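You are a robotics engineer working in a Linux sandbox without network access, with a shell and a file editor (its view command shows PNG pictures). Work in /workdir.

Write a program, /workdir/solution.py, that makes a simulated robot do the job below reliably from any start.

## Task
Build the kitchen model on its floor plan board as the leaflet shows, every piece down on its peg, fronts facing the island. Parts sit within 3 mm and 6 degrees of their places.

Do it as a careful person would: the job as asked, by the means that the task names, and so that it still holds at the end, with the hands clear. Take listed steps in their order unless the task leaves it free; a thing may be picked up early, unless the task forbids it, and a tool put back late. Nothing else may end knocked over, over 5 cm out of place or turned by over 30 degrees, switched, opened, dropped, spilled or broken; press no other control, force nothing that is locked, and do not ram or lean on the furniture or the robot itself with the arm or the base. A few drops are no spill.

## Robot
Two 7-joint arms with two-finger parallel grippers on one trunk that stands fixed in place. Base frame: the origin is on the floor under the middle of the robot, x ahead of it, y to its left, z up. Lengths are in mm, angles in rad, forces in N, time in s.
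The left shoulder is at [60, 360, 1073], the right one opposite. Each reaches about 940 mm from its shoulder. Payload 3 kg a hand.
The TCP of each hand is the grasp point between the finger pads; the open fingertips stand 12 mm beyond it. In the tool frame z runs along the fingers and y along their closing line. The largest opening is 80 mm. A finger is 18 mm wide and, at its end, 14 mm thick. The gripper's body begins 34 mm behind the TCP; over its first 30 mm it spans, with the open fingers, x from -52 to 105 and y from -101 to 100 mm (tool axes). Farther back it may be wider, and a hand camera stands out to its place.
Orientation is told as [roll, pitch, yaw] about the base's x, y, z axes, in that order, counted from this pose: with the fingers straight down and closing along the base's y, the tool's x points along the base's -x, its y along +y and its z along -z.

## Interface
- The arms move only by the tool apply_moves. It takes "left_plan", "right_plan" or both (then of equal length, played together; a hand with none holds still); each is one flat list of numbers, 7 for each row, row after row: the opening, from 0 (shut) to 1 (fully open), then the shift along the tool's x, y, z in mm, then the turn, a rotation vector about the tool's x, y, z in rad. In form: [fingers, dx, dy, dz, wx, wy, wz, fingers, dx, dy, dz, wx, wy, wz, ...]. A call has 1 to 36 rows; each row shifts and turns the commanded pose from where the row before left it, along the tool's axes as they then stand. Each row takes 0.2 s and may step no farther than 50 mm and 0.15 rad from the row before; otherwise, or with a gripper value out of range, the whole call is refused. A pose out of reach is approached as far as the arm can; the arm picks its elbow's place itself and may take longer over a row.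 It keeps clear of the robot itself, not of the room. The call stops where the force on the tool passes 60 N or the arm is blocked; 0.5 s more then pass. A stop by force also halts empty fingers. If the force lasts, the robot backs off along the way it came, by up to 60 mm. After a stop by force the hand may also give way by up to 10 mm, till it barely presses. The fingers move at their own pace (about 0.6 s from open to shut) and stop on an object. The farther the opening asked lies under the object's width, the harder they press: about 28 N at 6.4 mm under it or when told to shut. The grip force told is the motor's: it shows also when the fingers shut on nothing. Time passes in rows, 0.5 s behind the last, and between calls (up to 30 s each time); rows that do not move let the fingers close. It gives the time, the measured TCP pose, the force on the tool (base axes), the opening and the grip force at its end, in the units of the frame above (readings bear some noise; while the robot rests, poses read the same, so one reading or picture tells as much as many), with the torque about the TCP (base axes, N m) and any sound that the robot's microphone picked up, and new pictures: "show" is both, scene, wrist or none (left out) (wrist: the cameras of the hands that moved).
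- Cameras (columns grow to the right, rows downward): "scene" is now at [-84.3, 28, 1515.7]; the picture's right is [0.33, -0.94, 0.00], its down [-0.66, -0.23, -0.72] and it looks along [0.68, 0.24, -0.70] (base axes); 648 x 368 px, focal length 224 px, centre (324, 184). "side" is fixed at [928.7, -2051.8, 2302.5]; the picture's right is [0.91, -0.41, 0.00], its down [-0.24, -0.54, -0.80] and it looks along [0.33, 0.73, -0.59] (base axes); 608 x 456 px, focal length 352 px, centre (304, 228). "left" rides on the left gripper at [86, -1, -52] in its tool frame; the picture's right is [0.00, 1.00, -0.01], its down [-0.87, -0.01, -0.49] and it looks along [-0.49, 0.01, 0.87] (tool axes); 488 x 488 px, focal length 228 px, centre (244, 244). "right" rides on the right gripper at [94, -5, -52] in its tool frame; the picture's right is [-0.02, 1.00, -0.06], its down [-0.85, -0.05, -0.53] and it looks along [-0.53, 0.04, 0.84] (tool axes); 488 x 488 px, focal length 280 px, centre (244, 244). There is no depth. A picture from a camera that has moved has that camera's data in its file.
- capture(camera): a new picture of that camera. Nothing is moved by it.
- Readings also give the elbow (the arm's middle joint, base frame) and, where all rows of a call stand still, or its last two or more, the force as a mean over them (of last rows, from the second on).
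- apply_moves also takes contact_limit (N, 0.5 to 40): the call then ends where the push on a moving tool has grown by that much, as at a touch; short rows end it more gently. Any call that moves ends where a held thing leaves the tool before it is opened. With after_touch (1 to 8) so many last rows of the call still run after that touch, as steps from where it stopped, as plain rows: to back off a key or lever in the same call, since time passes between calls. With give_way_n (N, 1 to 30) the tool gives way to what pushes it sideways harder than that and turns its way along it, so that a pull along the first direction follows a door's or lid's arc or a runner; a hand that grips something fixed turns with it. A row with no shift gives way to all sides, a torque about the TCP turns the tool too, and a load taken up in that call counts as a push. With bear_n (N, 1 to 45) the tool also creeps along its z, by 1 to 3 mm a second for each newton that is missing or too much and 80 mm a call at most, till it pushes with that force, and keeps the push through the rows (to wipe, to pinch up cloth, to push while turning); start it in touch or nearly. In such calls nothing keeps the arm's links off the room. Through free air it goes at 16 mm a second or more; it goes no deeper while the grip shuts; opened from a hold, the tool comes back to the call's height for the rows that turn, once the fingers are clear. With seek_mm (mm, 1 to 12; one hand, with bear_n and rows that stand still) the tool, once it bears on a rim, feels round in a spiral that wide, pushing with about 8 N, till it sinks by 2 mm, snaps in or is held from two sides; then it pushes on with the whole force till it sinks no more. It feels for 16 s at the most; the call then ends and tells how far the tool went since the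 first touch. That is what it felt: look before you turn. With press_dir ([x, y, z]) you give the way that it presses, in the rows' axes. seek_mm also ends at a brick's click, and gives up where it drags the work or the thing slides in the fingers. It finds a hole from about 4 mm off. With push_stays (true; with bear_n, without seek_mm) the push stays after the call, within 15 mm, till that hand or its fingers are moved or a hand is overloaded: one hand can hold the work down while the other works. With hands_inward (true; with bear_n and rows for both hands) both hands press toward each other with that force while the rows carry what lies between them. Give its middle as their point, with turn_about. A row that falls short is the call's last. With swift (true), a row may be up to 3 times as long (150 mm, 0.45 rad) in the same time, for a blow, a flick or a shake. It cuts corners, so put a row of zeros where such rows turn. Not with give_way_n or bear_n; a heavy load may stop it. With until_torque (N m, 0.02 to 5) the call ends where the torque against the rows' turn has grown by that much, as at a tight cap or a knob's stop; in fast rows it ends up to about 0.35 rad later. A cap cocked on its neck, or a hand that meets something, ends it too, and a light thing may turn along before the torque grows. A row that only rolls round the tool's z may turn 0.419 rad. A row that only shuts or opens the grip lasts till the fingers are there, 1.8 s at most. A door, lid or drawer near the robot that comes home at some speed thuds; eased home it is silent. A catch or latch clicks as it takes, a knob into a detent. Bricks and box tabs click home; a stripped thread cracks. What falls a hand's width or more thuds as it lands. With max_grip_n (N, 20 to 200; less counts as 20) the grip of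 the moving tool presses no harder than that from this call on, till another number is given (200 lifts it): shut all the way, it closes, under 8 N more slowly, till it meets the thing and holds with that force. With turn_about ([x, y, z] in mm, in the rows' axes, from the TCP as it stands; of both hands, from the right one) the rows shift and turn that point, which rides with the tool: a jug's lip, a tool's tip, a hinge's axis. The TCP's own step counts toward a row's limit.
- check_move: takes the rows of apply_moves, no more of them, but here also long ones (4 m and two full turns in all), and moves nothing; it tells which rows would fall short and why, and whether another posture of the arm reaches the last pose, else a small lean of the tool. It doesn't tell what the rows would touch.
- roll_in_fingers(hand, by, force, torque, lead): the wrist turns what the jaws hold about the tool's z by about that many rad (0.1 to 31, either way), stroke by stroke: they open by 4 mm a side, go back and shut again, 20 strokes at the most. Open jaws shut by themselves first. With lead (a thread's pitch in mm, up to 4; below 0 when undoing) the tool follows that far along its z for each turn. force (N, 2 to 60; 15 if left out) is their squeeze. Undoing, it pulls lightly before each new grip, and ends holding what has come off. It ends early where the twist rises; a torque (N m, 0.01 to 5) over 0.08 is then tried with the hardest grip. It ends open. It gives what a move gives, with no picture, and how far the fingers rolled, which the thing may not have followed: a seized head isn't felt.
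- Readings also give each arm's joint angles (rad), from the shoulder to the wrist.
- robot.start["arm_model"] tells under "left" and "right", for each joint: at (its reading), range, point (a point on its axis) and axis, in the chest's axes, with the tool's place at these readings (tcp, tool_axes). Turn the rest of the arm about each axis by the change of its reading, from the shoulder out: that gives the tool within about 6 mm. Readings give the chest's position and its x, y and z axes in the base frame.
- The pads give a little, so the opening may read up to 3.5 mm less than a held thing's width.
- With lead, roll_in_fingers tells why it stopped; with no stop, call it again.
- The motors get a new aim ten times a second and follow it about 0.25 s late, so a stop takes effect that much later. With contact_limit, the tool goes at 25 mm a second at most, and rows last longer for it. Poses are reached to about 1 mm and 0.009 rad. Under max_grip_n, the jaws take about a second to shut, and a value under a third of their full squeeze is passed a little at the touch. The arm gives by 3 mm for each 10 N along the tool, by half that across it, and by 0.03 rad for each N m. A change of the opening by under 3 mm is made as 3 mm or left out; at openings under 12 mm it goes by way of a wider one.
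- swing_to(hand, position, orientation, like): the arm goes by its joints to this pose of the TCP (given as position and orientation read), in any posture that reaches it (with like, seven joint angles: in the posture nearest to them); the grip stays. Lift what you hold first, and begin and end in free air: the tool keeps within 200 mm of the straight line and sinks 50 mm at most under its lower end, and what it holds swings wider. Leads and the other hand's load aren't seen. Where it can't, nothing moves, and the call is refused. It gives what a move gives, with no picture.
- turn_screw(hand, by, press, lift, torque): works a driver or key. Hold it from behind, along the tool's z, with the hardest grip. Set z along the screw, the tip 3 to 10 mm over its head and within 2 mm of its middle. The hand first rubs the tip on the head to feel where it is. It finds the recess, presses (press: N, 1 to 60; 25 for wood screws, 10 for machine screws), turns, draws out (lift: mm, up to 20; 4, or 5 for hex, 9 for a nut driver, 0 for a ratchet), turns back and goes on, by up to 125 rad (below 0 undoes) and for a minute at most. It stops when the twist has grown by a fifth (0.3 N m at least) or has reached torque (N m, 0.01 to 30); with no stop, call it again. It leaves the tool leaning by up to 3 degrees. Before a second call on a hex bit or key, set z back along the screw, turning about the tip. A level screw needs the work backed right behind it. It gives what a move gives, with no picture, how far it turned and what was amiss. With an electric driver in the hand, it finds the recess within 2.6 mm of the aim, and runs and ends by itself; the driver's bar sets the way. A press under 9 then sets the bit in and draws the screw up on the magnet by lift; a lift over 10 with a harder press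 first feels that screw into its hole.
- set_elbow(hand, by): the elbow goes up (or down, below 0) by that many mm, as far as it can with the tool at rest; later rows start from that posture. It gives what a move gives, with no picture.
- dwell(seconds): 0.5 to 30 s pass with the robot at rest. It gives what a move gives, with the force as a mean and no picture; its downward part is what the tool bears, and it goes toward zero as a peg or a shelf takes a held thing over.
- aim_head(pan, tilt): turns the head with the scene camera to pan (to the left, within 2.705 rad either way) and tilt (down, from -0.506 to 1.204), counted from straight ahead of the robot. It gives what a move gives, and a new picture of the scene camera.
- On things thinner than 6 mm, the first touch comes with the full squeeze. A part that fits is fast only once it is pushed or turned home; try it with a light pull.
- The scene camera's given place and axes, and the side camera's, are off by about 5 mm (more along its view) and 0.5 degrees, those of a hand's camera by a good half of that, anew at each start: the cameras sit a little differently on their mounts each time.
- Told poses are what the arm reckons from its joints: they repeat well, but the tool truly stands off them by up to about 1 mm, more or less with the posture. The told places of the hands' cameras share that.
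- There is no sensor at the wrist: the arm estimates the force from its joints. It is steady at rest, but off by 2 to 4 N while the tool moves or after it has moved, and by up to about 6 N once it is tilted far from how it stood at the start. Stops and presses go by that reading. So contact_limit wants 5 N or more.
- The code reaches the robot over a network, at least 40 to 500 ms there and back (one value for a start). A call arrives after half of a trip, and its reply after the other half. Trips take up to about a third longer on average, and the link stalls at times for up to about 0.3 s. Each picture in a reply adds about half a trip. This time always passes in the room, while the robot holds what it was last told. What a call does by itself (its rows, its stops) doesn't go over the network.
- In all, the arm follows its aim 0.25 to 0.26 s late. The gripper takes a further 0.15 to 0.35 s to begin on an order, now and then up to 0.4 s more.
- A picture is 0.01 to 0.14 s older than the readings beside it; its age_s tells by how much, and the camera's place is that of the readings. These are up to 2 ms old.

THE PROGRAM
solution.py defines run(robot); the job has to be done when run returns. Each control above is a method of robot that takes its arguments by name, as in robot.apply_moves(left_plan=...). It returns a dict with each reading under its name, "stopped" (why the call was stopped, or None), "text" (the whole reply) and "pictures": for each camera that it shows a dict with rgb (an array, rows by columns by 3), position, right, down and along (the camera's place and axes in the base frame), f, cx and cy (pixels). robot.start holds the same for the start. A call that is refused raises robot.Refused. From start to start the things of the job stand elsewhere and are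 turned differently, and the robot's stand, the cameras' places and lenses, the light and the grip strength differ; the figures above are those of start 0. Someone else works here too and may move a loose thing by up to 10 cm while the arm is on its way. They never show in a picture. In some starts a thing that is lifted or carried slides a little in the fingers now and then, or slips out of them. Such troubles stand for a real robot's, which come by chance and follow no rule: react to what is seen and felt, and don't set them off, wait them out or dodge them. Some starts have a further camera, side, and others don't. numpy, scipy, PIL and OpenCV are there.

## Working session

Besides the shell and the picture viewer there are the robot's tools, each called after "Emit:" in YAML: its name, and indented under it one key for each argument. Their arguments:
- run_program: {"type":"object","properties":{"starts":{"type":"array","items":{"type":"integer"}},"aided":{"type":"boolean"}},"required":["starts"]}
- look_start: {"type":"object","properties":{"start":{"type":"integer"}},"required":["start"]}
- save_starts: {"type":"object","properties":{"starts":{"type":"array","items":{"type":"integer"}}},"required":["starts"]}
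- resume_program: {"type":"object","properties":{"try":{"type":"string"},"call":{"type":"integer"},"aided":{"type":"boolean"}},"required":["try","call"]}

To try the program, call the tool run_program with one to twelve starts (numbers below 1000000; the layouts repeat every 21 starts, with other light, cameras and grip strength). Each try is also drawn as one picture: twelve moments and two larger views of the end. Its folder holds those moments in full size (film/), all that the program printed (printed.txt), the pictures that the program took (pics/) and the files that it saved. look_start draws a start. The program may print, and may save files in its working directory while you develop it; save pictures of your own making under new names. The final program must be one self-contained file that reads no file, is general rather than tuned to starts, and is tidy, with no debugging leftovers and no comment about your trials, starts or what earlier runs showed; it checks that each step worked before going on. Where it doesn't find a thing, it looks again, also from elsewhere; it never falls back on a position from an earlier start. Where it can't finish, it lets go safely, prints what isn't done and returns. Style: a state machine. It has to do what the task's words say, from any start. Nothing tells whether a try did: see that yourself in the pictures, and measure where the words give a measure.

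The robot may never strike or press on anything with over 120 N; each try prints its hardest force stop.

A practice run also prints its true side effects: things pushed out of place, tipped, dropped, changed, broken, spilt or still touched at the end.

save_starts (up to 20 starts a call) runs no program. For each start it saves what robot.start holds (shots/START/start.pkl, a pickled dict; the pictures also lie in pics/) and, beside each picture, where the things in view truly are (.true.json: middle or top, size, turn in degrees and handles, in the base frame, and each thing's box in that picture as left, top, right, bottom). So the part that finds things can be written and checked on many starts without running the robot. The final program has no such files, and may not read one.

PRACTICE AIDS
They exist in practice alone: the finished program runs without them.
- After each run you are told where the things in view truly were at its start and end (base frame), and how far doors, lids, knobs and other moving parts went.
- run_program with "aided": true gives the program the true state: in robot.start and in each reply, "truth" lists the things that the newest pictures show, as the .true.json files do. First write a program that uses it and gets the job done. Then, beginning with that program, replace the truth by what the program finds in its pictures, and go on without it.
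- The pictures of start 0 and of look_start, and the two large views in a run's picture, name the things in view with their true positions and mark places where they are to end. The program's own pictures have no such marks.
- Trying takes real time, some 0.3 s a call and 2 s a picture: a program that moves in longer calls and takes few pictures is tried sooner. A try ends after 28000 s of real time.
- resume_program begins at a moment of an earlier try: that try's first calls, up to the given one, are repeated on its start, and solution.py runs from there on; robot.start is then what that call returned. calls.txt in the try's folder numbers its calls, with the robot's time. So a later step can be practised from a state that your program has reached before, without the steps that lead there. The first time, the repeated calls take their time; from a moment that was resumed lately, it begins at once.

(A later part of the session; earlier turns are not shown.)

```bash
cd /workdir/dev; cat src/35_hunt.py src/50_grips.py src/60_scene.py
```

```text
def best_shots(shots, shape, T, blockers, count=6):
    """A few shots that show the shape from close by and from different sides."""
    points = apply(T, shape.middle + 0.4 * CORNER_SIGNS * shape.size)
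    shares = np.array([shot.sees(points, blockers, 6).mean() for shot in shots])
    rays = np.array([shot.eye - points.mean(0) for shot in shots]).reshape(-1, 3)
    worth, chosen = np.sqrt(shares) / np.maximum(np.linalg.norm(rays, axis=1), 200), []
    while len(chosen) < count and worth.max(initial=0) > bool(chosen) / 900:
        i = worth.argmax()
        chosen.append(shots[i])
        worth *= np.clip(np.linalg.norm(unit(rays) - unit(rays[i]), axis=1) / 0.6, 0, 1) ** 0.5
    return chosen


def upright(T):
    return T[2, 2] > 0.99


def settle(shots, name, shape, guess, blockers):
    """The fits near a guess, tried also turned by quarters, the best first: merit and pose."""
    middle, fits = apply(guess, shape.middle), []
    shots = best_shots(shots, shape, guess, blockers, 7)
    sides = np.sort(shape.size[np.argsort(np.abs(guess[2, :3]))[:2]])
    alike = turns_alike(name) if abs(guess[2, 2]) > 0.99 else 1
    propped = name == "wall" and guess[2, 1] > 0.9
    spread = [4, 4, 3 * propped, 0.08 * propped, 0.08 * propped, 0.15 * (alike < 3)]
    for yaw in np.arange(0, 6.2 / alike, np.pi / 2 if sides[1] < 1.3 * sides[0] else np.pi)[:1 if propped else 4]:
        T = fit_pose(shots, shape, nudged(guess, np.array([0, 0, 0, 0, 0, yaw]), middle), blockers, spread, (4, 2.5, 1.5))
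        fits.append((merit_of(shots, shape, T, blockers), T))
    return sorted(fits, key=lambda fit: -fit[0])


def refit(shots, name, shape, T, blockers):
    """The fit near a pose: at its height and lean, unless the shots clearly show others. Gives merit and pose."""
    yaw = 0.1 * (turns_alike(name) < 3 or not upright(T))
    level = fit_pose(shots, shape, T, blockers, [3, 3, 0, 0, 0, yaw], (5, 3, 1.5))
    merit = merit_of(shots, shape, level, blockers, True)
    leans = [np.zeros(3), *(0.2 * QUARTERS @ rot_z(-yaw_of(T)))][:1 if merit > 0.6 else 5]
    guesses = [nudged(level, np.array([0, 0, 2 * lean.any(), *lean]), apply(level, shape.middle)) for lean in leans]
    leaning = max((fit_pose(shots, shape, guess, blockers, [4, 4, 5, 0.15, 0.15, yaw], (8, 6, 4, 2.5, 1.5))
                   for guess in guesses), key=lambda fit: merit_of(shots, shape, fit, blockers))
    other = merit_of(shots, shape, leaning, blockers, True)
    log("  refit", name, len(shots), merit, other, six(inv(level) @ leaning))  #DEV
    return (other, leaning) if other > max(merit + 0.15, 0.4) else (merit, level)


def fit_slide(shot, shape, held, blockers):
    """The pose of a held piece in the tool frame if the shot clearly shows that it has slid, else None."""
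    def fitted(turn, spread, reaches):
        return fit_pose([shot], shape, shot.tool @ pose(R=rot([0, turn, 0])) @ held, blockers, spread, reaches, shot.tool)

    def likelihood(fit):
        shift, turn = apart(fit @ inv(held), shot.tool)
        return merit_of([shot], shape, fit, blockers) - (shift / 25) ** 2 - (turn / 1.5) ** 2

    kept = fitted(0, [0.3, 0.3, 0.3, 0.002, 0.004, 0.002], (3, 2, 1.5))
    slid = max([kept] + [fitted(turn, [3, 0.3, 3, 0.002, 0.1, 0.002], (12, 8, 5, 3, 1.5))
                         for turn in (0, -0.15, 0.15, -0.3, 0.3)], key=likelihood)
    before, after = (merit_of([shot], shape, fit, blockers, True) for fit in (kept, slid))
    now = pinched(inv(shot.tool) @ slid @ inv(held)) @ held
    moved = np.linalg.norm(apply(now, shape.hull) - apply(held, shape.hull), axis=1).max()
    log("held", before, six(inv(shot.tool) @ kept @ inv(held)), after, six(now @ inv(held)), moved)  #DEV
    fit_slide.last = before, after, moved, now  #DEV
    return now if moved > 1.8 and after > max(before + 0.1, 0.45) else None


class Search:
    """Looks for pieces in a set of shots, wherever these show nothing that is known already."""

    STEP, MARGIN = 2.5, 60

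    def __init__(self, shots, scene):
        self.shots, self.scene = shots, scene
        half = np.array(TABLE_SIZE) / 2 + 10
        self.grid = np.float32(apply(scene.table, level_grid(-half, half, self.STEP, 0)) * [1, 1, 0])
        self.free = [shot.free_of(scene.screens() + scene.boxes("board")[1:]) for shot in shots]
        self.soft = [cv2.GaussianBlur(shot.rgb, (0, 0), 1.0) for shot in shots]
        self._layers = {}

    def layer(self, tone, height):
        """For each place at that height, how much the shots show that tone there, or which way their edges run.

        The map has an empty margin round the grid.
        """
        key = tone, 3 * round(height / 3)
        if key not in self._layers:
            points, total, weights = self.grid + key[1] * UP, 0.0, 0.03
            for shot, free, soft in zip(self.shots, self.free, self.soft):
                pixels = shot.project(points)
                weight = sample(free, pixels) * np.minimum(1, 300 / np.linalg.norm(points - shot.eye, axis=2)) ** 3
                if tone == "edge":
                    dy, dx = np.gradient(np.log(np.float32(sample(soft, pixels)) + 20), axis=(0, 1))
                    values = np.sum((dx + 1j * dy) ** 2, 2) / (np.sum(dx * dx + dy * dy, 2) + 0.045 ** 2)
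                else:
                    values = shot.likeness(tone, pixels)
                total, weights = total + weight * values, weights + weight
            self._layers[key] = np.pad(total / weights, self.MARGIN).astype(np.complex64 if tone == "edge" else np.float32)
        return self._layers[key]

    def filled(self, shape, T):
        """For each place, how well the key part of a shape that rests like T could have its middle there."""
        box, tone = shape.key[0].at(T), shape.key[1]
        if box.top() < shape.boxes.at(T).top() - 10 and tone == "dark":
            return ndimage.gaussian_filter(self.layer("plain", box.top()), 6)
        tones = ("dark", "stone") if tone == "dark" else (tone,)
        low, high = (np.minimum(1, sum(self.layer(tone, box.centres[0, 2] + share * box.extents()[0, 2])
                                       for tone in tones)) for share in (-0.55, 0.85))
        blur = 0.45 * box.extents()[0, :2].min() / self.STEP
        return ndimage.gaussian_filter(np.sqrt(low * high), blur, mode="constant")

    def guesses(self, name, R, floor, count):
        """Rough poses of a piece that rests at that height with orientation R, bar a turn, each with a score."""
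        shape = self.scene.kit[name]
        T = shape.resting(R, floor * UP)
        T = shifted(T, -shape.key[0].at(T).centres[0] * [1, 1, 0])
        filled = self.filled(shape, T)[self.MARGIN:-self.MARGIN, self.MARGIN:-self.MARGIN]
        rows, columns = np.nonzero(filled > 0.35)
        places = self.grid[rows, columns] + shape.key[0].at(T).centres
        free = self.scene.pieces("rest").distances(places) > 0.3 * shape.size.min()
        free &= (self.scene.floor_at(places) < floor + 2) & (self.scene.floor_at(places, 25) > floor - 11)
        rows, columns = rows[free], columns[free]
        rims = shape.samples[np.abs(shape.samples[:, 1] @ R[2]) < 0.4]
        rims = rims[~shape.cores.hide(shape.middle + 1e5 * R[2], rims[:, 0])]
        rims = rims[::max(1, len(rims) // 48)]
        points, tangents = apply(T, rims[:, 0]), rims[:, 1] @ R.T @ [1, 1j, 0]
        weights = np.where((rims[:, 2:4] @ R[2]).max(1) > 0.9, 1.0, 0.6)
        layers = [self.layer("edge", z).ravel() for z in points[:, 2]]
        patches = shape.skin[:, 1] @ R[2] > 0.9
        patches &= ~np.isin(shape.skin_tones, (shape.key[1], "plain", "stone"))
        spots = apply(T, shape.skin[patches, 0])
        tones = [self.layer(tone, z).ravel() for tone, z in zip(shape.skin_tones[patches], spots[:, 2])]
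        stride = self.grid.shape[1] + 2 * self.MARGIN
        cells = (rows + self.MARGIN) * stride + columns + self.MARGIN
        alike = max(turns_alike(name), 2 * (name in CABINETS)) if abs(R[2, 2]) > 0.99 else 1
        yaws = np.arange(0, 6.27 / alike, min(0.26, 8 / np.linalg.norm(np.abs(R[:2]) @ shape.size)))
        scores = np.zeros((len(yaws), len(cells)), np.float32)
        for score, turn in zip(scores, np.exp(1j * yaws)):
            offsets = np.round(points @ [1, 1j, 0] * turn / self.STEP)
            for layer, offset, way in zip(layers, offsets, np.complex64(weights * np.conj(tangents * turn) ** 2)):
                score -= (layer[cells + int(offset.imag * stride + offset.real)] * way).real
            for layer, offset in zip(tones, np.round(spots @ [1, 1j, 0] * turn / self.STEP)):
                score += 0.4 * weights.sum() / len(spots) * layer[cells + int(offset.imag * stride + offset.real)]
        best = (0.1 + scores.max(0) / weights.sum()) * np.minimum(filled[rows, columns], 0.6 if len(spots) else 0.8)
        for _ in range(min(count, len(cells))):
            i = best.argmax()
            if best[i] > 0.05:
                turn = self.scene.table[:3, :3] @ rot_z(yaws[scores[:, i].argmax()])
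                yield best[i], pose(self.grid[rows[i], columns[i]], turn) @ T
            best[np.hypot(rows - rows[i], columns - columns[i]) * self.STEP < max(22, 0.4 * np.median(shape.size))] = 0

    def candidates(self, name, ways, count):
        """The best fits of a piece that rests in one of these ways (orientation, height): merit and pose."""
        guesses = sorted((g for way in ways for g in self.guesses(name, *way, count)), key=lambda g: -g[0])
        return [settle(self.shots, name, self.scene.kit[name], T, self.scene.screens())[0]
                for score, T in guesses[:count + len(ways)] if score > 0.45 * guesses[0][0]]

    def plausible(self, name, merit, T):
        """A fit mustn't run into a known piece, and one of a fallen piece has to be the more striking."""
        return (merit > (0.17 if upright(T) or name == "wall" else 0.3)
                and self.scene.kit[name].cores.at(T).gap(self.scene.pieces("rest", *STOOLS)) > -5)

    def find(self, names, ways):
        """Shares the places that fit out among pieces that look alike; gives merit and pose by name."""
        found = [(merit, i, T) for i, name in enumerate(names)
                 for merit, T in self.candidates(name, ways(name), len(names) + 1) if self.plausible(name, merit, T)]
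        sites, best = [], {}
        for merit, i, T in sorted(found, key=lambda fit: -fit[0]):
            boxes = self.scene.boxes(names[i], T)
            j = next((j for j, site in enumerate(sites) if site.gap(boxes) < -3), len(sites))
            sites += [boxes] * (j == len(sites))
            best.setdefault((i, j), (merit, T))
        merits = np.zeros((len(names), len(sites)))
        for (i, j), (merit, _) in best.items():
            merits[i, j] = merit
        log(names, merits.round(2).tolist())  #DEV
        return {names[i]: best[i, j] for i, j in zip(*linear_sum_assignment(-merits)) if (i, j) in best}


# ---------------------------------------------------------------- grips

PAD = np.array([[x, z] for x in np.linspace(-8.5, 8.5, 18) for z in np.linspace(-5.5, 11.5, 18)])
FLIP = pose(R=rot_z(np.pi))
FINGER_PLAY = 7.0       # how much wider than a piece the fingers open at least


def grip_zones(name):
    """Pairs of opposite faces to hold a piece by: closing axis, span of the part between them, and a cost."""
    if name in CABINETS:
        half, height = CABINETS[name][0] / 2, CABINETS[name][1]
        return [(axis, (-half, half, -DEPTH / 2, DEPTH / 2, 0, height), 0) for axis in range(3)]
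    if name in STOOLS:
        return [(0, (-10, 10, -12, 12, 24, 44), 0), (0, (-9.5, 9.5, -5, 5, 0, 6), 2), (2, (-7, 7, -7, 7, 0, 38), 1)]
    return {"wall": [(1, (-49, 49, -22, 8, 68, TALL), 0), (1, (-49, 49, -8, 8, 0, 64), 0.3),
                     (2, (-49, 49, -22, -8, 68, TALL), 1)],
            "island": [(1, (-38, 38, -22, 22, 0, 43), 0), (0, (27.5, 38, -11, 11, 36.5, 43), 1),
                       (2, (-38, 38, -22, 22, 0, 43), 1)],
            "slab": [(0, (-17.5, 17.5, 8.5, 20.5, 10.5, 15), 0.5), (1, (-9, 9, 8.5, 20.5, 10.5, 15), 1),
                     (1, (-9, 9, -28.5, 28.5, 1, 12), 0), (2, (-26, 26, -9, 6, 0, 10.5), 1)],
            "hob": [(axis, (-25, 25, -12, 12, 0, 9), 0) for axis in range(3)],
            "bowl": [(0, (-9, 9, -11, 11, 1, 21), 0), (2, (-6, 6, -6, 6, 0, 15), 1)]}[name]


def zone_grips(axis, span):
    """Tool poses in the piece's frame that put the pads on a zone, and the share of the pad that bears."""
    plane = [i for i in range(3) if i != axis]
    low, high = span[plane].T
    spots = [[(a + b) / 2] + [end + way * inset for inset in (8, 20) if b - a > 2 * inset + 9
                              for end, way in ((a, 1), (b, -1))] for a, b in zip(low, high)]
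    for angle, spot in itertools.product(np.radians(np.arange(0, 360, 15)), itertools.product(*spots)):
        along = np.zeros(3)
        along[plane] = np.cos(angle), np.sin(angle)
        R = np.array([np.cross(np.eye(3)[axis], along), np.eye(3)[axis], along]).T
        sideways, ahead = R[plane, 0], R[plane, 2]
        beyond = 8.5 * np.abs(ahead) + 9 * np.abs(sideways) + 1 - np.where(ahead > 0, high - spot, spot - low)
        tcp = span.mean(1)
        tcp[plane] = spot - 3.5 * ahead - np.sign(ahead) * np.maximum(beyond, 0) * (
            np.abs(ahead) > np.where(high - low > (high - low).min(), 0.75, 0.45))
        pad = tcp[plane] + PAD @ [sideways, ahead]
        yield pose(tcp, R), np.all((pad > low) & (pad < high), 1).mean()


def hand_costs(arm, tools, gap, obstacles, floor):
    """How awkward each tool pose is for the arm; infinite where the hand has no room."""
    body, obstacles = arm.body(gap), obstacles + arm.other_arm.grown(10)
    hands = body.at_each(tools)
    gaps = hands.gaps(obstacles, 14.0).min(1, initial=14.0).reshape(-1, len(body))
    heights = (hands.centres[:, 2] - hands.extents()[:, 2] - floor).reshape(-1, len(body))
    fingers, rest = gaps[:, :4].min(1), np.minimum(gaps, heights)[:, 4:].min(1)
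    rest = np.minimum(rest, arm.wrist_boxes(tools).gaps(obstacles, 14.0).min(1, initial=14.0))
    span = arm.span(tools)
    costs = (2.0 * np.arccos(np.clip(-tools[:, 2, 2], -1, 1)) + np.maximum(0, 8 - fingers) / 5 + (14 - rest) / 8
             + 0.12 * arm.twist(tools) ** 2 + np.maximum(0, 20 - np.minimum(span - SPAN[0], SPAN[1] - span)) / 20)
    return np.where((fingers > 0.8) & (rest > 3.5) & (heights.min(1) > 0.5) & arm.reaches(tools), costs, np.inf)


class Grips:
    """The ways to hold one piece."""

    def __init__(self, name, shape, scale):
        self.shape = shape
        turns = turns_alike(name)
        self.alike = np.array([pose(R=rot_z(2 * np.pi * i / turns)) for i in range(turns)])
        rows = []
        for axis, span, cost in grip_zones(name):
            span = np.reshape(span, (3, 2)) * scale
            width = np.ptp(span[axis])
            if width < FULL_GAP - 12:
                poses, bearing = map(np.array, zip(*zone_grips(axis, span)))
                rows += [(T @ turn, width, cost + 1.5 * (1 - share / bearing.max())) for turn in (np.eye(4), FLIP)
                         for T, share in zip(poses, bearing) if share > 0.25 * bearing.max()]
        self.poses, self.widths, self.costs = map(np.array, zip(*rows))
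        self.fitting = {}

    def fit(self, arm, down):
        """Which grips leave the hand clear of the piece itself, also as it leaves it against the way down."""
        key = arm.hand, *np.round(down * 2)
        if key not in self.fitting:
            boxes = Boxes.union(self.shape.boxes.at(pose(depth * unit(key[1:]))) for depth in (0, 20, 45))
            fits = np.zeros(len(self.poses), bool)
            for width in set(self.widths):
                pick, body = self.widths == width, arm.body(width + 6)
                gaps = body.at_each(self.poses[pick]).gaps(boxes, 4.0).min(1).reshape(-1, len(body))
                fits[pick] = (gaps[:, :4].min(1) > 0.3) & (gaps[:, 4:].min(1) > 3)
            self.fitting[key] = fits
        return self.fitting[key]

    def rate(self, arm, places, obstacles, floor, among=True):
        """The cost of each grip (infinite where the arm can't) and its tool pose, for the piece at each place.

        The places differ only by a turn about the upright.
        """
        tools = np.asarray(places)[:, None, None] @ (self.alike[:, None] @ self.poses)
        usable = self.fit(arm, -places[0][2, :3]) & among & (tools[..., 2, 2] < -0.45) & (np.abs(tools[..., 2, 1]) < 0.72)
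        usable[usable] = arm.reaches(tools[usable]) & arm.reaches(shifted(tools[usable], 50 * UP))
        costs = np.full(usable.shape, np.inf)
        middle = apply(places[0], self.shape.middle)
        for width in set(self.widths[usable.any((0, 1))]):
            pick = usable & (self.widths == width)
            chosen = tools[pick]
            lever = np.sum(np.cross(middle - chosen[:, :3, 3], UP) * chosen[:, :3, 1], 1)
            blind = obstacles.hide(middle + 5 * UP, (chosen @ arm.lens)[:, :3, 3])
            costs[pick] = hand_costs(arm, chosen, width + FINGER_PLAY, obstacles, floor) + np.abs(lever) / 15 + 1.5 * blind
        best = np.arange(len(places))[:, None], costs.argmin(1), np.arange(len(self.poses))
        return costs[best] + self.costs, tools[best]

    def rate_tilted(self, arm, T, tilt, obstacles, floor):
        """The same for a hand that leans sideways and tips the piece towards itself: costs, first and last poses."""
        square = T @ self.alike[0] @ self.poses
        costs, entries, tools = np.full(len(square), np.inf), square.copy(), square.copy()
        roll, side = pose(R=rot([tilt, 0, 0])), -np.sign(tilt)
        level = self.fit(arm, -T[2, :3]) & (square[:, 2, 2] < -0.6) & (np.abs(square[:, 2, 1]) < 0.1)
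        for width in set(self.widths[level]):
            pick, gap = level & (self.widths == width), tilted_gap(width, tilt)
            entries[pick] = square[pick] @ pose((0, side * (width / 2 + 3), 12)) @ roll @ pose((0, -side * gap / 2, -12))
            for i in np.flatnonzero(pick):
                turned = nudged(T, np.concatenate([np.zeros(3), tilt * square[i, :3, 0]]))
                tools[i] = shifted(turned, (self.lowest(T) - self.lowest(turned)) * UP) @ self.poses[i]
            costs[pick] = np.maximum(hand_costs(arm, entries[pick], gap, obstacles, floor),
                                     hand_costs(arm, tools[pick], width + FINGER_PLAY, obstacles, floor))
        return costs + self.costs + 1 + 5 * abs(tilt), entries, tools

    def lowest(self, T):
        return apply(T, self.shape.hull)[:, 2].min()


def tilted_gap(width, tilt):
    return min(FULL_GAP, (width + FINGER_PLAY) / np.cos(tilt) + 50 * abs(tilt))


# ---------------------------------------------------------------- what is where

class Scene:
    """The table, the board and the pieces, as last seen."""

    def __init__(self, table, board, scale):
        self.table, self.poses, self.seated = table, {}, []
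        self.measure(board, scale)

    def measure(self, board, scale):
        """Takes the table's height and the kit's size from the board."""
        self.poses["board"], self.scale, self.kit, self.floor = board, scale, kit_at(scale), board[2, 3]
        self.table = shifted(self.table, (self.floor - self.table[2, 3]) * UP)
        self.leaflet = self.table @ shifted(LEAFLET_PLACE, (-20, 55, 0))

    @property
    def board(self):
        return self.poses["board"]

    def loose(self):
        return [name for name in ORDER if name in self.poses and name not in self.seated]

    def next_piece(self):
        return next((name for name in ORDER if name not in self.seated), None)

    def unseat(self, name):
        """Takes a piece, and what it carries, off the list of the seated ones."""
        self.seated = [other for other in self.seated if other != name]
        for other in self.riders(name):
            self.unseat(other)

    def forget(self, name):
        self.unseat(name)
        self.poses.pop(name, None)

    def riders(self, name):
        return [other for other in self.seated if CARRIERS.get(other, "board") == name]

    def update(self, name, T):
        """Gives a thing a new pose; what is seated on it goes along."""
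        for other in self.riders(name):
            self.update(other, T @ inv(self.poses[name]) @ self.poses[other])
        self.poses[name] = T

    def sits(self, name, T):
        """Whether a piece at that pose is down on its peg."""
        offset, turns = inv(self.seat(name)) @ T, turns_alike(name)
        return (np.hypot(*offset[:2, 3]) < 2.8 and abs(offset[2, 3]) < 3 and offset[2, 2] > np.cos(0.08)
                and (turns > 2 or abs(wrap(yaw_of(offset) * turns)) < 0.1 * turns))

    def seat(self, name):
        """Where a piece belongs, going by the thing that carries it."""
        base = CARRIERS[name] if CARRIERS.get(name) in self.seated else "board"
        own = inv(SEATS.get(base, np.eye(4))) @ SEATS[name]
        return self.poses[base] @ pose(own[:3, 3] * self.scale, own[:3, :3])

    def boxes(self, name, T=None):
        return self.kit[name].boxes.at(self.poses[name] if T is None else T)

    def middle(self, name):
        return apply(self.poses[name], self.kit[name].middle)

    def pieces(self, *without):
        return Boxes.union(self.boxes(name) for name in self.poses if name not in ("board", *without))

    def screens(self, *without):
        """What can hide a piece from a camera."""
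        return self.pieces(*without) + LEAFLET.at(self.leaflet)

    def things(self, *without):
        """All that stands on or around the table."""
        return ROOM.at(self.table) + LEAFLET.grown(6).at(self.leaflet) + self.boxes("board") + self.pieces(*without)

    def top(self, height=0.0):
        """The table top, with a layer of that height on it."""
        x, y = np.array(TABLE_SIZE) / 2
        return Boxes.spanning((-x, x, -y, y, -40, height)).at(self.table)

    def headroom(self):
        """What an empty hand keeps clear of until it has looked: all that a piece could fill."""
        return self.top((TALL + 8) * self.scale)

    def rise_to_clear(self, boxes):
        """How far the boxes have to rise to be well above all pieces."""
        return self.headroom().top() + 15 - boxes.bottom()

    def floor_at(self, points, margin=0.0):
        """The height of the table or the board, taken wider by a margin, under the points."""
        inside = np.abs(apply(inv(self.board), points)[..., :2]) < self.kit["board"].size[:2] / 2 + margin
        return self.floor + inside.all(-1) * BOARD_TOP * self.scale
```

```bash
cd /workdir/dev; cat src/40_arm.py
```

```text
# ---------------------------------------------------------------- arms

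UPPER_ARM, FOREARM, WRIST_OFFSET, HAND_LENGTH = 326.6, 392.8, 88.0, 207.0
SPAN = (222.0, 714.0)           # shoulder to wrist, folded and stretched
TWIST = 2.72                    # usable turn of the last joint to either side of its middle
FULL_GAP = 80.0
RISES = (0, 15, 30, 50, 70, 95, 120, 145, 220, 320)
LINK_RADIUS, LINK_MARGIN = 58.0, 14.0


class Trouble(Exception):
    """A step didn't go as planned."""


class NoWay(Trouble):
    """The arm can't get to a pose."""


@dataclasses.dataclass
class Journey:
    """Where a hand is to go, and what it has to keep clear of."""

    goal: np.ndarray
    body: Boxes                 # the hand and its load, in the tool frame
    obstacles: Boxes
    beyond: tuple = ()          # poses that have to be open to the arm from the goal
    cushion: Boxes = Boxes()    # what the hand alone keeps clear of


class Arm:
    """One arm: its readings, its commanded pose, its reach and the room that it takes."""

    def __init__(self, robot, hand):
        self.robot, self.hand = robot, hand
        self.side = 1.0 if hand == "left" else -1.0
        self.model = {key: np.array(value) for key, value in robot.start["arm_model"][hand].items()}
        self.chest = pose(robot.start["chest position"])
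        self.shoulder = apply(self.chest, self.model["point"][0])
        self.read(robot.start)
        self.aim, self.opening = self.tool, min(self.gap, FULL_GAP)
        self.home = pose((300, self.side * 340, 1400), FINGERS_DOWN)
        self.other_arm = Boxes.spanning((0, 365, -215 * self.side, -480 * self.side, 1380, 1730),
                                        (-200, 135, -250 * self.side, -470 * self.side, 700, 1600))
        self.mount = np.zeros(6)
        self.first_shot = self.shoot()
        self.lens = inv(self.tool) @ self.first_shot.told

    def read(self, reply):
        R = Rotation.from_euler("xyz", reply[self.hand + "_orientation"]).as_matrix() @ FINGERS_DOWN
        self.tool = pose(reply[self.hand + "_position"], R)
        self.gap = reply[self.hand + "_finger_gap"]
        self.force = np.array(reply[self.hand + "_wrist_force"])
        self.joints = np.array(reply[self.hand + "_joint angles"])
        self.reply = reply  #DEV
        self.stopped, self.text = reply["stopped"], reply["text"]

    def shoot(self):
        picture = self.robot.capture(camera=self.hand)["pictures"][self.hand]
        return Shot(picture, self.mount, self.tool, hand_screen(self.gap).at(self.tool))

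    def preview(self, tool):
        """A shot with a stale picture, to tell what the camera would see from that tool pose."""
        shot = copy.copy(self.first_shot)
        shot.told, shot.blockers = tool @ self.lens, hand_screen(FULL_GAP).at(tool)
        return shot

    def follow(self, waypoints, pace=45.0, turn=0.14, opening=None, rest=1, **options):
        """Moves through the waypoints at that pace per row; tells whether the move ran without a stop."""
        if opening is not None:
            self.opening = float(np.clip(opening, 0, FULL_GAP))
        steps, at = [], self.aim
        for target in waypoints:
            distance, angle = apart(at, target)
            count = int(np.ceil(max(distance / pace, angle / turn) - 1e-4))
            steps += [between(at, target, (i + 1) / count) for i in range(count)]
            at = target
        steps += [at] * max(rest, not steps)
        for first in range(0, len(steps), 36):
            rows, passed = [], [self.aim] + steps[first:first + 36]
            for step in steps[first:first + 36]:
                change = inv(self.aim) @ step
                rows += [self.opening / FULL_GAP, *change[:3, 3], *rotvec(change[:3, :3])]
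                self.aim = step
            self.read(self.robot.apply_moves(**{self.hand + "_plan": [float(v) for v in rows]}, **options))
            distance, angle = apart(self.aim, self.tool)
            if self.stopped or distance > 8 or angle > 0.08:
                self.aim = nearest_on(passed, self.tool) if "row's line" in str(self.stopped) else self.tool
                return False
        return True

    def move(self, waypoints, pace=45.0, **options):
        if not self.follow(waypoints, pace, **options):
            raise Trouble(f"the {self.hand} arm was stopped ({self.stopped or 'it fell short'})")

    def correction(self, target):
        """The aim that would bring the tool from where it reads to the target."""
        return target @ inv(self.tool) @ self.aim

    def home_in(self, target, point, tolerance):
        """Corrects the aim until a point that rides with the tool stands above its place at the target."""
        for share in (1.0, 0.7, 0.5):
            if np.linalg.norm((apply(target, point) - apply(self.tool, point))[:2]) < tolerance:
                break
            self.move([between(self.aim, self.correction(target), share)], 6.0, rest=0)

    def wrist(self, tools):
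        """Where the hand hangs from the wrist, and the way from there to the wrist's middle."""
        along = tools[..., :3, 2]
        root = tools[..., :3, 3] - HAND_LENGTH * along
        back = self.shoulder - root
        return root, unit(back - along * np.sum(back * along, -1, keepdims=True))

    def span(self, tools):
        root, way = self.wrist(tools)
        return np.linalg.norm(root + WRIST_OFFSET * way - self.shoulder, axis=-1)

    def lean_and_heading(self, tools):
        """Splits orientations into a lean off the plumb line and a heading within the last joint's range."""
        along, across = tools[..., :3, 2], tools[..., :3, 0]
        level = -across[..., :2] - along[..., :2] * (across[..., 2:] / np.maximum(1 - along[..., 2:], 1e-6))
        middle = self.easy_heading(tools)
        heading = middle + wrap(np.arctan2(level[..., 1], level[..., 0]) - middle)
        return unit(np.cross(-UP, along)) * np.arccos(np.clip(-along[..., 2:], -1, 1)), heading

    def easy_heading(self, tools):
        out = tools[..., :3, 3] - HAND_LENGTH * tools[..., :3, 2] - self.shoulder
        return np.arctan2(out[..., 1], out[..., 0]) - self.side * np.pi / 4

    def twist(self, tools):
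        return np.abs(self.lean_and_heading(tools)[1] - self.easy_heading(tools))

    def reaches(self, tools, spare=0.0):
        span = self.span(tools)
        return (span > SPAN[0] + spare) & (span < SPAN[1] - spare) & (self.twist(tools) < TWIST)

    def within_reach(self, tool):
        """The pose, shifted level towards or away from the shoulder as far as the arm needs."""
        for _ in range(4):
            span = self.span(tool)
            excess = span - np.clip(span, SPAN[0] - 5, SPAN[1] - 1)
            if abs(excess) < 0.2:
                break
            tool = shifted(tool, -excess * unit((self.wrist(tool)[0] - self.shoulder) * [1, 1, 0]))
        return tool

    def chain(self, joints):
        """The tool pose at these joint angles, the Jacobian (m, rad), and each joint's axis and point."""
        R, shift, axes, points = np.eye(3), self.chest[:3, 3], np.zeros((7, 3)), np.zeros((7, 3))
        for i, turn in enumerate(joints - self.model["at"]):
            axes[i], points[i] = R @ self.model["axis"][i], R @ self.model["point"][i] + shift
            step = rot(axes[i] * turn)
            R, shift = step @ R, step @ (shift - points[i]) + points[i]
        tool = pose(R @ self.model["tcp"] + shift, R @ self.model["tool_axes"].T)
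        return tool, np.vstack([np.cross(axes, tool[:3, 3] - points).T / 1000, axes.T]), axes, points

    def solve(self, joints, target):
        """The nearest joint angles that put the tool at a pose close by, or None."""
        low, high = self.model["range"].T
        free = np.ones(7)
        for _ in range(8):
            tool, slopes, _, _ = self.chain(joints)
            turn = cv2.Rodrigues(target[:3, :3] @ tool[:3, :3].T)[0].ravel()
            error = np.concatenate([(target[:3, 3] - tool[:3, 3]) / 1000, turn])
            if np.abs(error).max() < 4e-4:
                return joints
            slopes = slopes * free
            wanted = joints + slopes.T @ np.linalg.solve(slopes @ slopes.T + 1e-5 * np.eye(6), error)
            joints = np.clip(wanted, low + 0.01, high - 0.01)
            free *= joints == wanted
        return None

    def link_room(self, joints, obstacles):
        """How far the arm's links, taken as balls, stay from the obstacles."""
        _, _, axes, points = self.chain(joints)
        elbow, wrist = points[3], points[4]
        forearm = axes[4] * np.sign(axes[4] @ (elbow - wrist))
        balls = np.array([points[2], elbow + 45 * axes[3], elbow - 45 * axes[3], wrist + 320 * forearm,
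                          wrist + 220 * forearm, wrist + 110 * forearm - self.side * 60 * axes[5],
                          wrist - self.side * 72 * axes[5], wrist])
        return obstacles.distances(balls).min() - LINK_RADIUS

    def swivel(self, joints):
        """How far the elbow stands beside the upright plane through shoulder and wrist."""
        points = self.chain(joints)[3]
        return (points[3] - points[0]) @ unit(np.cross(UP, points[4] - points[0]))

    def postures(self, joints, obstacles):
        """This posture, then those that the elbow can swing to while the tool rests, the most upright first."""
        if abs(self.swivel(joints)) < 110:
            yield joints
        tool, found = self.chain(joints)[0], [joints]
        need = min(LINK_MARGIN, self.link_room(joints, obstacles) - 3)
        for sense in (-1, 1):
            q, way = joints, sense * np.linalg.svd(self.chain(joints)[1])[2][-1]
            for _ in range(10):
                idle = np.linalg.svd(self.chain(q)[1])[2][-1]
                way = idle * np.sign(idle @ way)
                q = self.solve(np.clip(q + 0.25 * way, *self.model["range"].T), tool)
                if q is None or self.link_room(q, obstacles) < need or abs(q[2]) > max(1.5, abs(joints[2])):
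                    break
                found.append(q)
        yield from sorted(found, key=lambda q: abs(self.swivel(q)) + 40 * abs(q[2]) + 30 * abs(q[4])
                          - 1.5 * min(self.link_room(q, obstacles), 70))

    def track(self, joints, way, obstacles):
        """The postures in which the arm would follow the way, as far as it reaches and stays clear."""
        need, passed = min(LINK_MARGIN, self.link_room(joints, obstacles) - 1), []
        for tool in way:
            joints = self.solve(joints, tool)
            if joints is None or self.link_room(joints, obstacles) < need:
                break
            passed.append(joints)
        return passed

    def legs(self, joints, way, obstacles, beyond=()):
        """Splits a way into legs (posture to start in, poses, last posture) that keep the links clear, or None.

        The poses beyond its end have to be open to the arm without a further change of posture.
        """
        legs = []
        while len(legs) < 5:
            best = (joints, [])
            for posture in self.postures(joints, obstacles):
                passed = self.track(posture, [*way, *beyond], obstacles)
                if len(passed) == len(way) + len(beyond):
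                    return legs + [(posture, way, passed[-1])]
                best = max(best, (posture, passed), key=lambda option: len(option[1]))
            count = min(len(best[1]) - 1, len(way))
            if count < 1:
                break
            joints = best[1][count - 1]
            legs.append((best[0], way[:count], joints))
            way = way[count:]
        return None

    def take_posture(self, joints):
        """Swings the elbow in small steps, so that the tool stays where it is."""
        start = self.joints
        count = int(np.ceil(np.abs(joints - start).max() / 0.4 - 0.15))
        orientation = Rotation.from_matrix(self.aim[:3, :3] @ FINGERS_DOWN).as_euler("xyz")
        for i in range(count):
            like = start + (joints - start) * (i + 1) / count
            self.read(self.robot.swing_to(hand=self.hand, position=self.aim[:3, 3].tolist(),
                                          orientation=orientation.tolist(), like=like.tolist()))
            log("swing", self.hand, like, self.joints, apart(self.aim, self.tool), self.text.split("\n")[0])  #DEV

    def rehearse(self, joints, start, journey):
        """The posture in which a journey would end, or None if there is no clear way."""
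        obstacles, beyond = journey.obstacles + self.other_arm, journey.beyond
        way = self.route(start, journey.goal, journey.body, obstacles + journey.cushion)
        legs = way and self.legs(joints, way, obstacles, beyond)
        if not legs: log("  rehearsal fails", "legs" if way else "route", len(beyond))  #DEV
        return legs[-1][-1] if legs else None

    def travel(self, journey, pace=45.0):
        """Makes a journey by a clear way. The other arm has to be at home."""
        obstacles, beyond = journey.obstacles + self.other_arm, journey.beyond
        way = self.route(self.aim, journey.goal, journey.body, obstacles + journey.cushion)
        for _ in range(8 if way else 0):
            legs = self.legs(self.joints, way, obstacles, beyond)
            if not legs:
                break
            self.take_posture(legs[0][0])
            clear = len(self.track(self.joints, [*way, *beyond], obstacles))
            through = clear == len(way) + len(beyond)
            leg = way if through else way[:max(clear - 1, 0)]
            if leg and not self.confirms(leg):
                break
            if leg:
                self.move(leg, pace)
            if through:
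                return
            way = way[len(leg):]
        log("no way", way is None, self.aim[:3, 3], journey.goal[:3, 3], self.joints)  #DEV
        raise NoWay(f"the {self.hand} arm has no clear way")

    def confirms(self, waypoints):
        """Asks the robot whether it can follow the waypoints from where it stands."""
        keep = np.unique(np.linspace(0, len(waypoints) - 1, min(36, len(waypoints))).round().astype(int))
        rows, at = [], self.aim
        for i in keep:
            change = inv(at) @ waypoints[i]
            rows += [self.opening / FULL_GAP, *change[:3, 3], *rotvec(change[:3, :3])]
            at = waypoints[i]
        try:
            return "fall short" not in self.robot.check_move(**{self.hand + "_plan": [float(v) for v in rows]})["text"]
        except self.robot.Refused:
            return False

    def body(self, gap):
        """The hand with its camera and bracket, in the tool frame."""
        camera = Boxes.spanning((-14, 14, -14, 14, -27, 1)).at(self.lens)
        bracket = Boxes.spanning((30, self.lens[0, 3], -12, 12, -100, self.lens[2, 3] - 16))
        return hand_boxes(gap) + camera + bracket

    def wrist_boxes(self, tools):
        root, way = self.wrist(tools)
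        frames = tools.copy()
        frames[:, :3] = np.stack([way, np.cross(tools[:, :3, 2], way), tools[:, :3, 2], root], -1)
        return Boxes.spanning((30, 150, 56 * self.side, -120 * self.side, -70, 55)).at_each(frames)

    def sweep(self, start, goal, step=30.0):
        """Poses from start to goal that turn the hand the way round that its last joint allows."""
        (lean0, heading0), (lean1, heading1) = self.lean_and_heading(start), self.lean_and_heading(goal)
        travel = goal[:3, 3] - start[:3, 3]
        turn = np.hypot(heading1 - heading0, np.linalg.norm(lean1 - lean0))
        count = max(1, int(np.ceil(max(np.linalg.norm(travel) / step, turn / 0.125))))
        return [pose(start[:3, 3] + k * travel,
                     rot(lean0 + k * (lean1 - lean0)) @ rot_z(heading0 + k * (heading1 - heading0)) @ FINGERS_DOWN)
                for k in np.arange(1, count + 1) / count]

    def clearances(self, tools, body, obstacles, far=24.0):
        """How far the hand, with what it holds, and the wrist stay from the obstacles at each pose."""
        hand = body.at_each(tools).gaps(obstacles, far).reshape(len(tools), len(body) * len(obstacles))
        return np.hstack([hand, self.wrist_boxes(tools).gaps(obstacles, far)]).min(1, initial=far)

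    def detours(self, start, goal):
        """The corners of ways from start to goal: straight up, level and straight down; then bent away from the sides."""
        low, high = sorted((start[2, 3], goal[2, 3]))
        lower = [low + rise for rise in (145, 70, 15) if low + rise < high - 40]
        asides = [(-80, -40 * self.side, 0), (30, -100 * self.side, 0), (-160, -80 * self.side, 0)]
        for height, aside in itertools.chain(
                itertools.product(lower + [high + rise for rise in RISES], [None]),
                itertools.product(lower + [high + rise for rise in (30, 80, 140, 220)], asides)):
            if height < max(high, self.home[2, 3]) + 1:
                corners = [shifted(end, (height - end[2, 3]) * UP) for end in (start, goal)]
                corners[1:1] = [shifted(corner, aside) for corner in corners if aside]
                yield [start] + [self.within_reach(corner) for corner in corners] + [goal]

    def route(self, start, goal, body, obstacles, margin=14.0):
        """The simplest way from start to goal that keeps the body clear, or None."""
        ends = np.array([start, goal])
        rooms = self.clearances(ends, body, obstacles)
        for corners in self.detours(start, goal):
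            way = [self.within_reach(tool) for a, b in zip(corners, corners[1:])
                   if max(apart(a, b)) > 0.01 for tool in self.sweep(a, b, 42.0)][:-1] + [goal]
            tools = np.array(way + [between(a, b, 0.5) for a, b in zip([start] + way, way)])
            away = np.linalg.norm(tools[:, None, :3, 3] - ends[:, :3, 3], axis=2)
            aside = (np.linalg.norm(tools[:, None, :2, 3] - ends[:, :2, 3], axis=2)
                     + 70 * np.linalg.norm(tools[:, None, :3, :3] - ends[:, :3, :3], axis=(2, 3)))
            need = rooms - 1.5 + 0.2 * np.maximum(aside - 4, 0)
            need = np.minimum(margin, np.maximum(need, np.where(away > 150, 2, -np.inf)).min(1))
            if np.all(self.clearances(tools, body, obstacles, margin) >= need):
                return way
        return None

    def viewpoints(self, chance, points, ways, near, obstacles, count=12000):
        """Clear poses, drawn by chance, from which the camera faces one of the points from about its way."""
        pick = chance.integers(len(points), size=count)
        outward = unit(ways[pick] + chance.normal(0, 0.25, (count, 3)))
        eyes = points[pick] + outward * near * chance.uniform(0.7, 1.8, (count, 1))
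        leans, headings = chance.normal(0, 0.35, (count, 3)) * [1, 1, 0], chance.uniform(-np.pi, np.pi, (count, 1)) * UP
        tools = np.tile(np.eye(4), (count, 1, 1))
        tools[:, :3, :3] = (Rotation.from_rotvec(leans) * Rotation.from_rotvec(headings)).as_matrix() @ FINGERS_DOWN
        tools[:, :3, 3] = eyes - tools[:, :3, :3] @ self.lens[:3, 3]
        facing = np.sum(tools[:, :3, :3] @ self.lens[:3, 2] * outward, 1) < -0.87
        ahead = (tools[:, 0, 3] > 280) & (tools[:, 1, 3] * self.side > -300)
        tools = tools[facing & ahead & (np.linalg.norm(leans, axis=1) < 0.7) & self.reaches(tools, 10)][:600]
        return tools[self.clearances(tools, self.body(FULL_GAP), obstacles + self.other_arm) > 18][:250]
```

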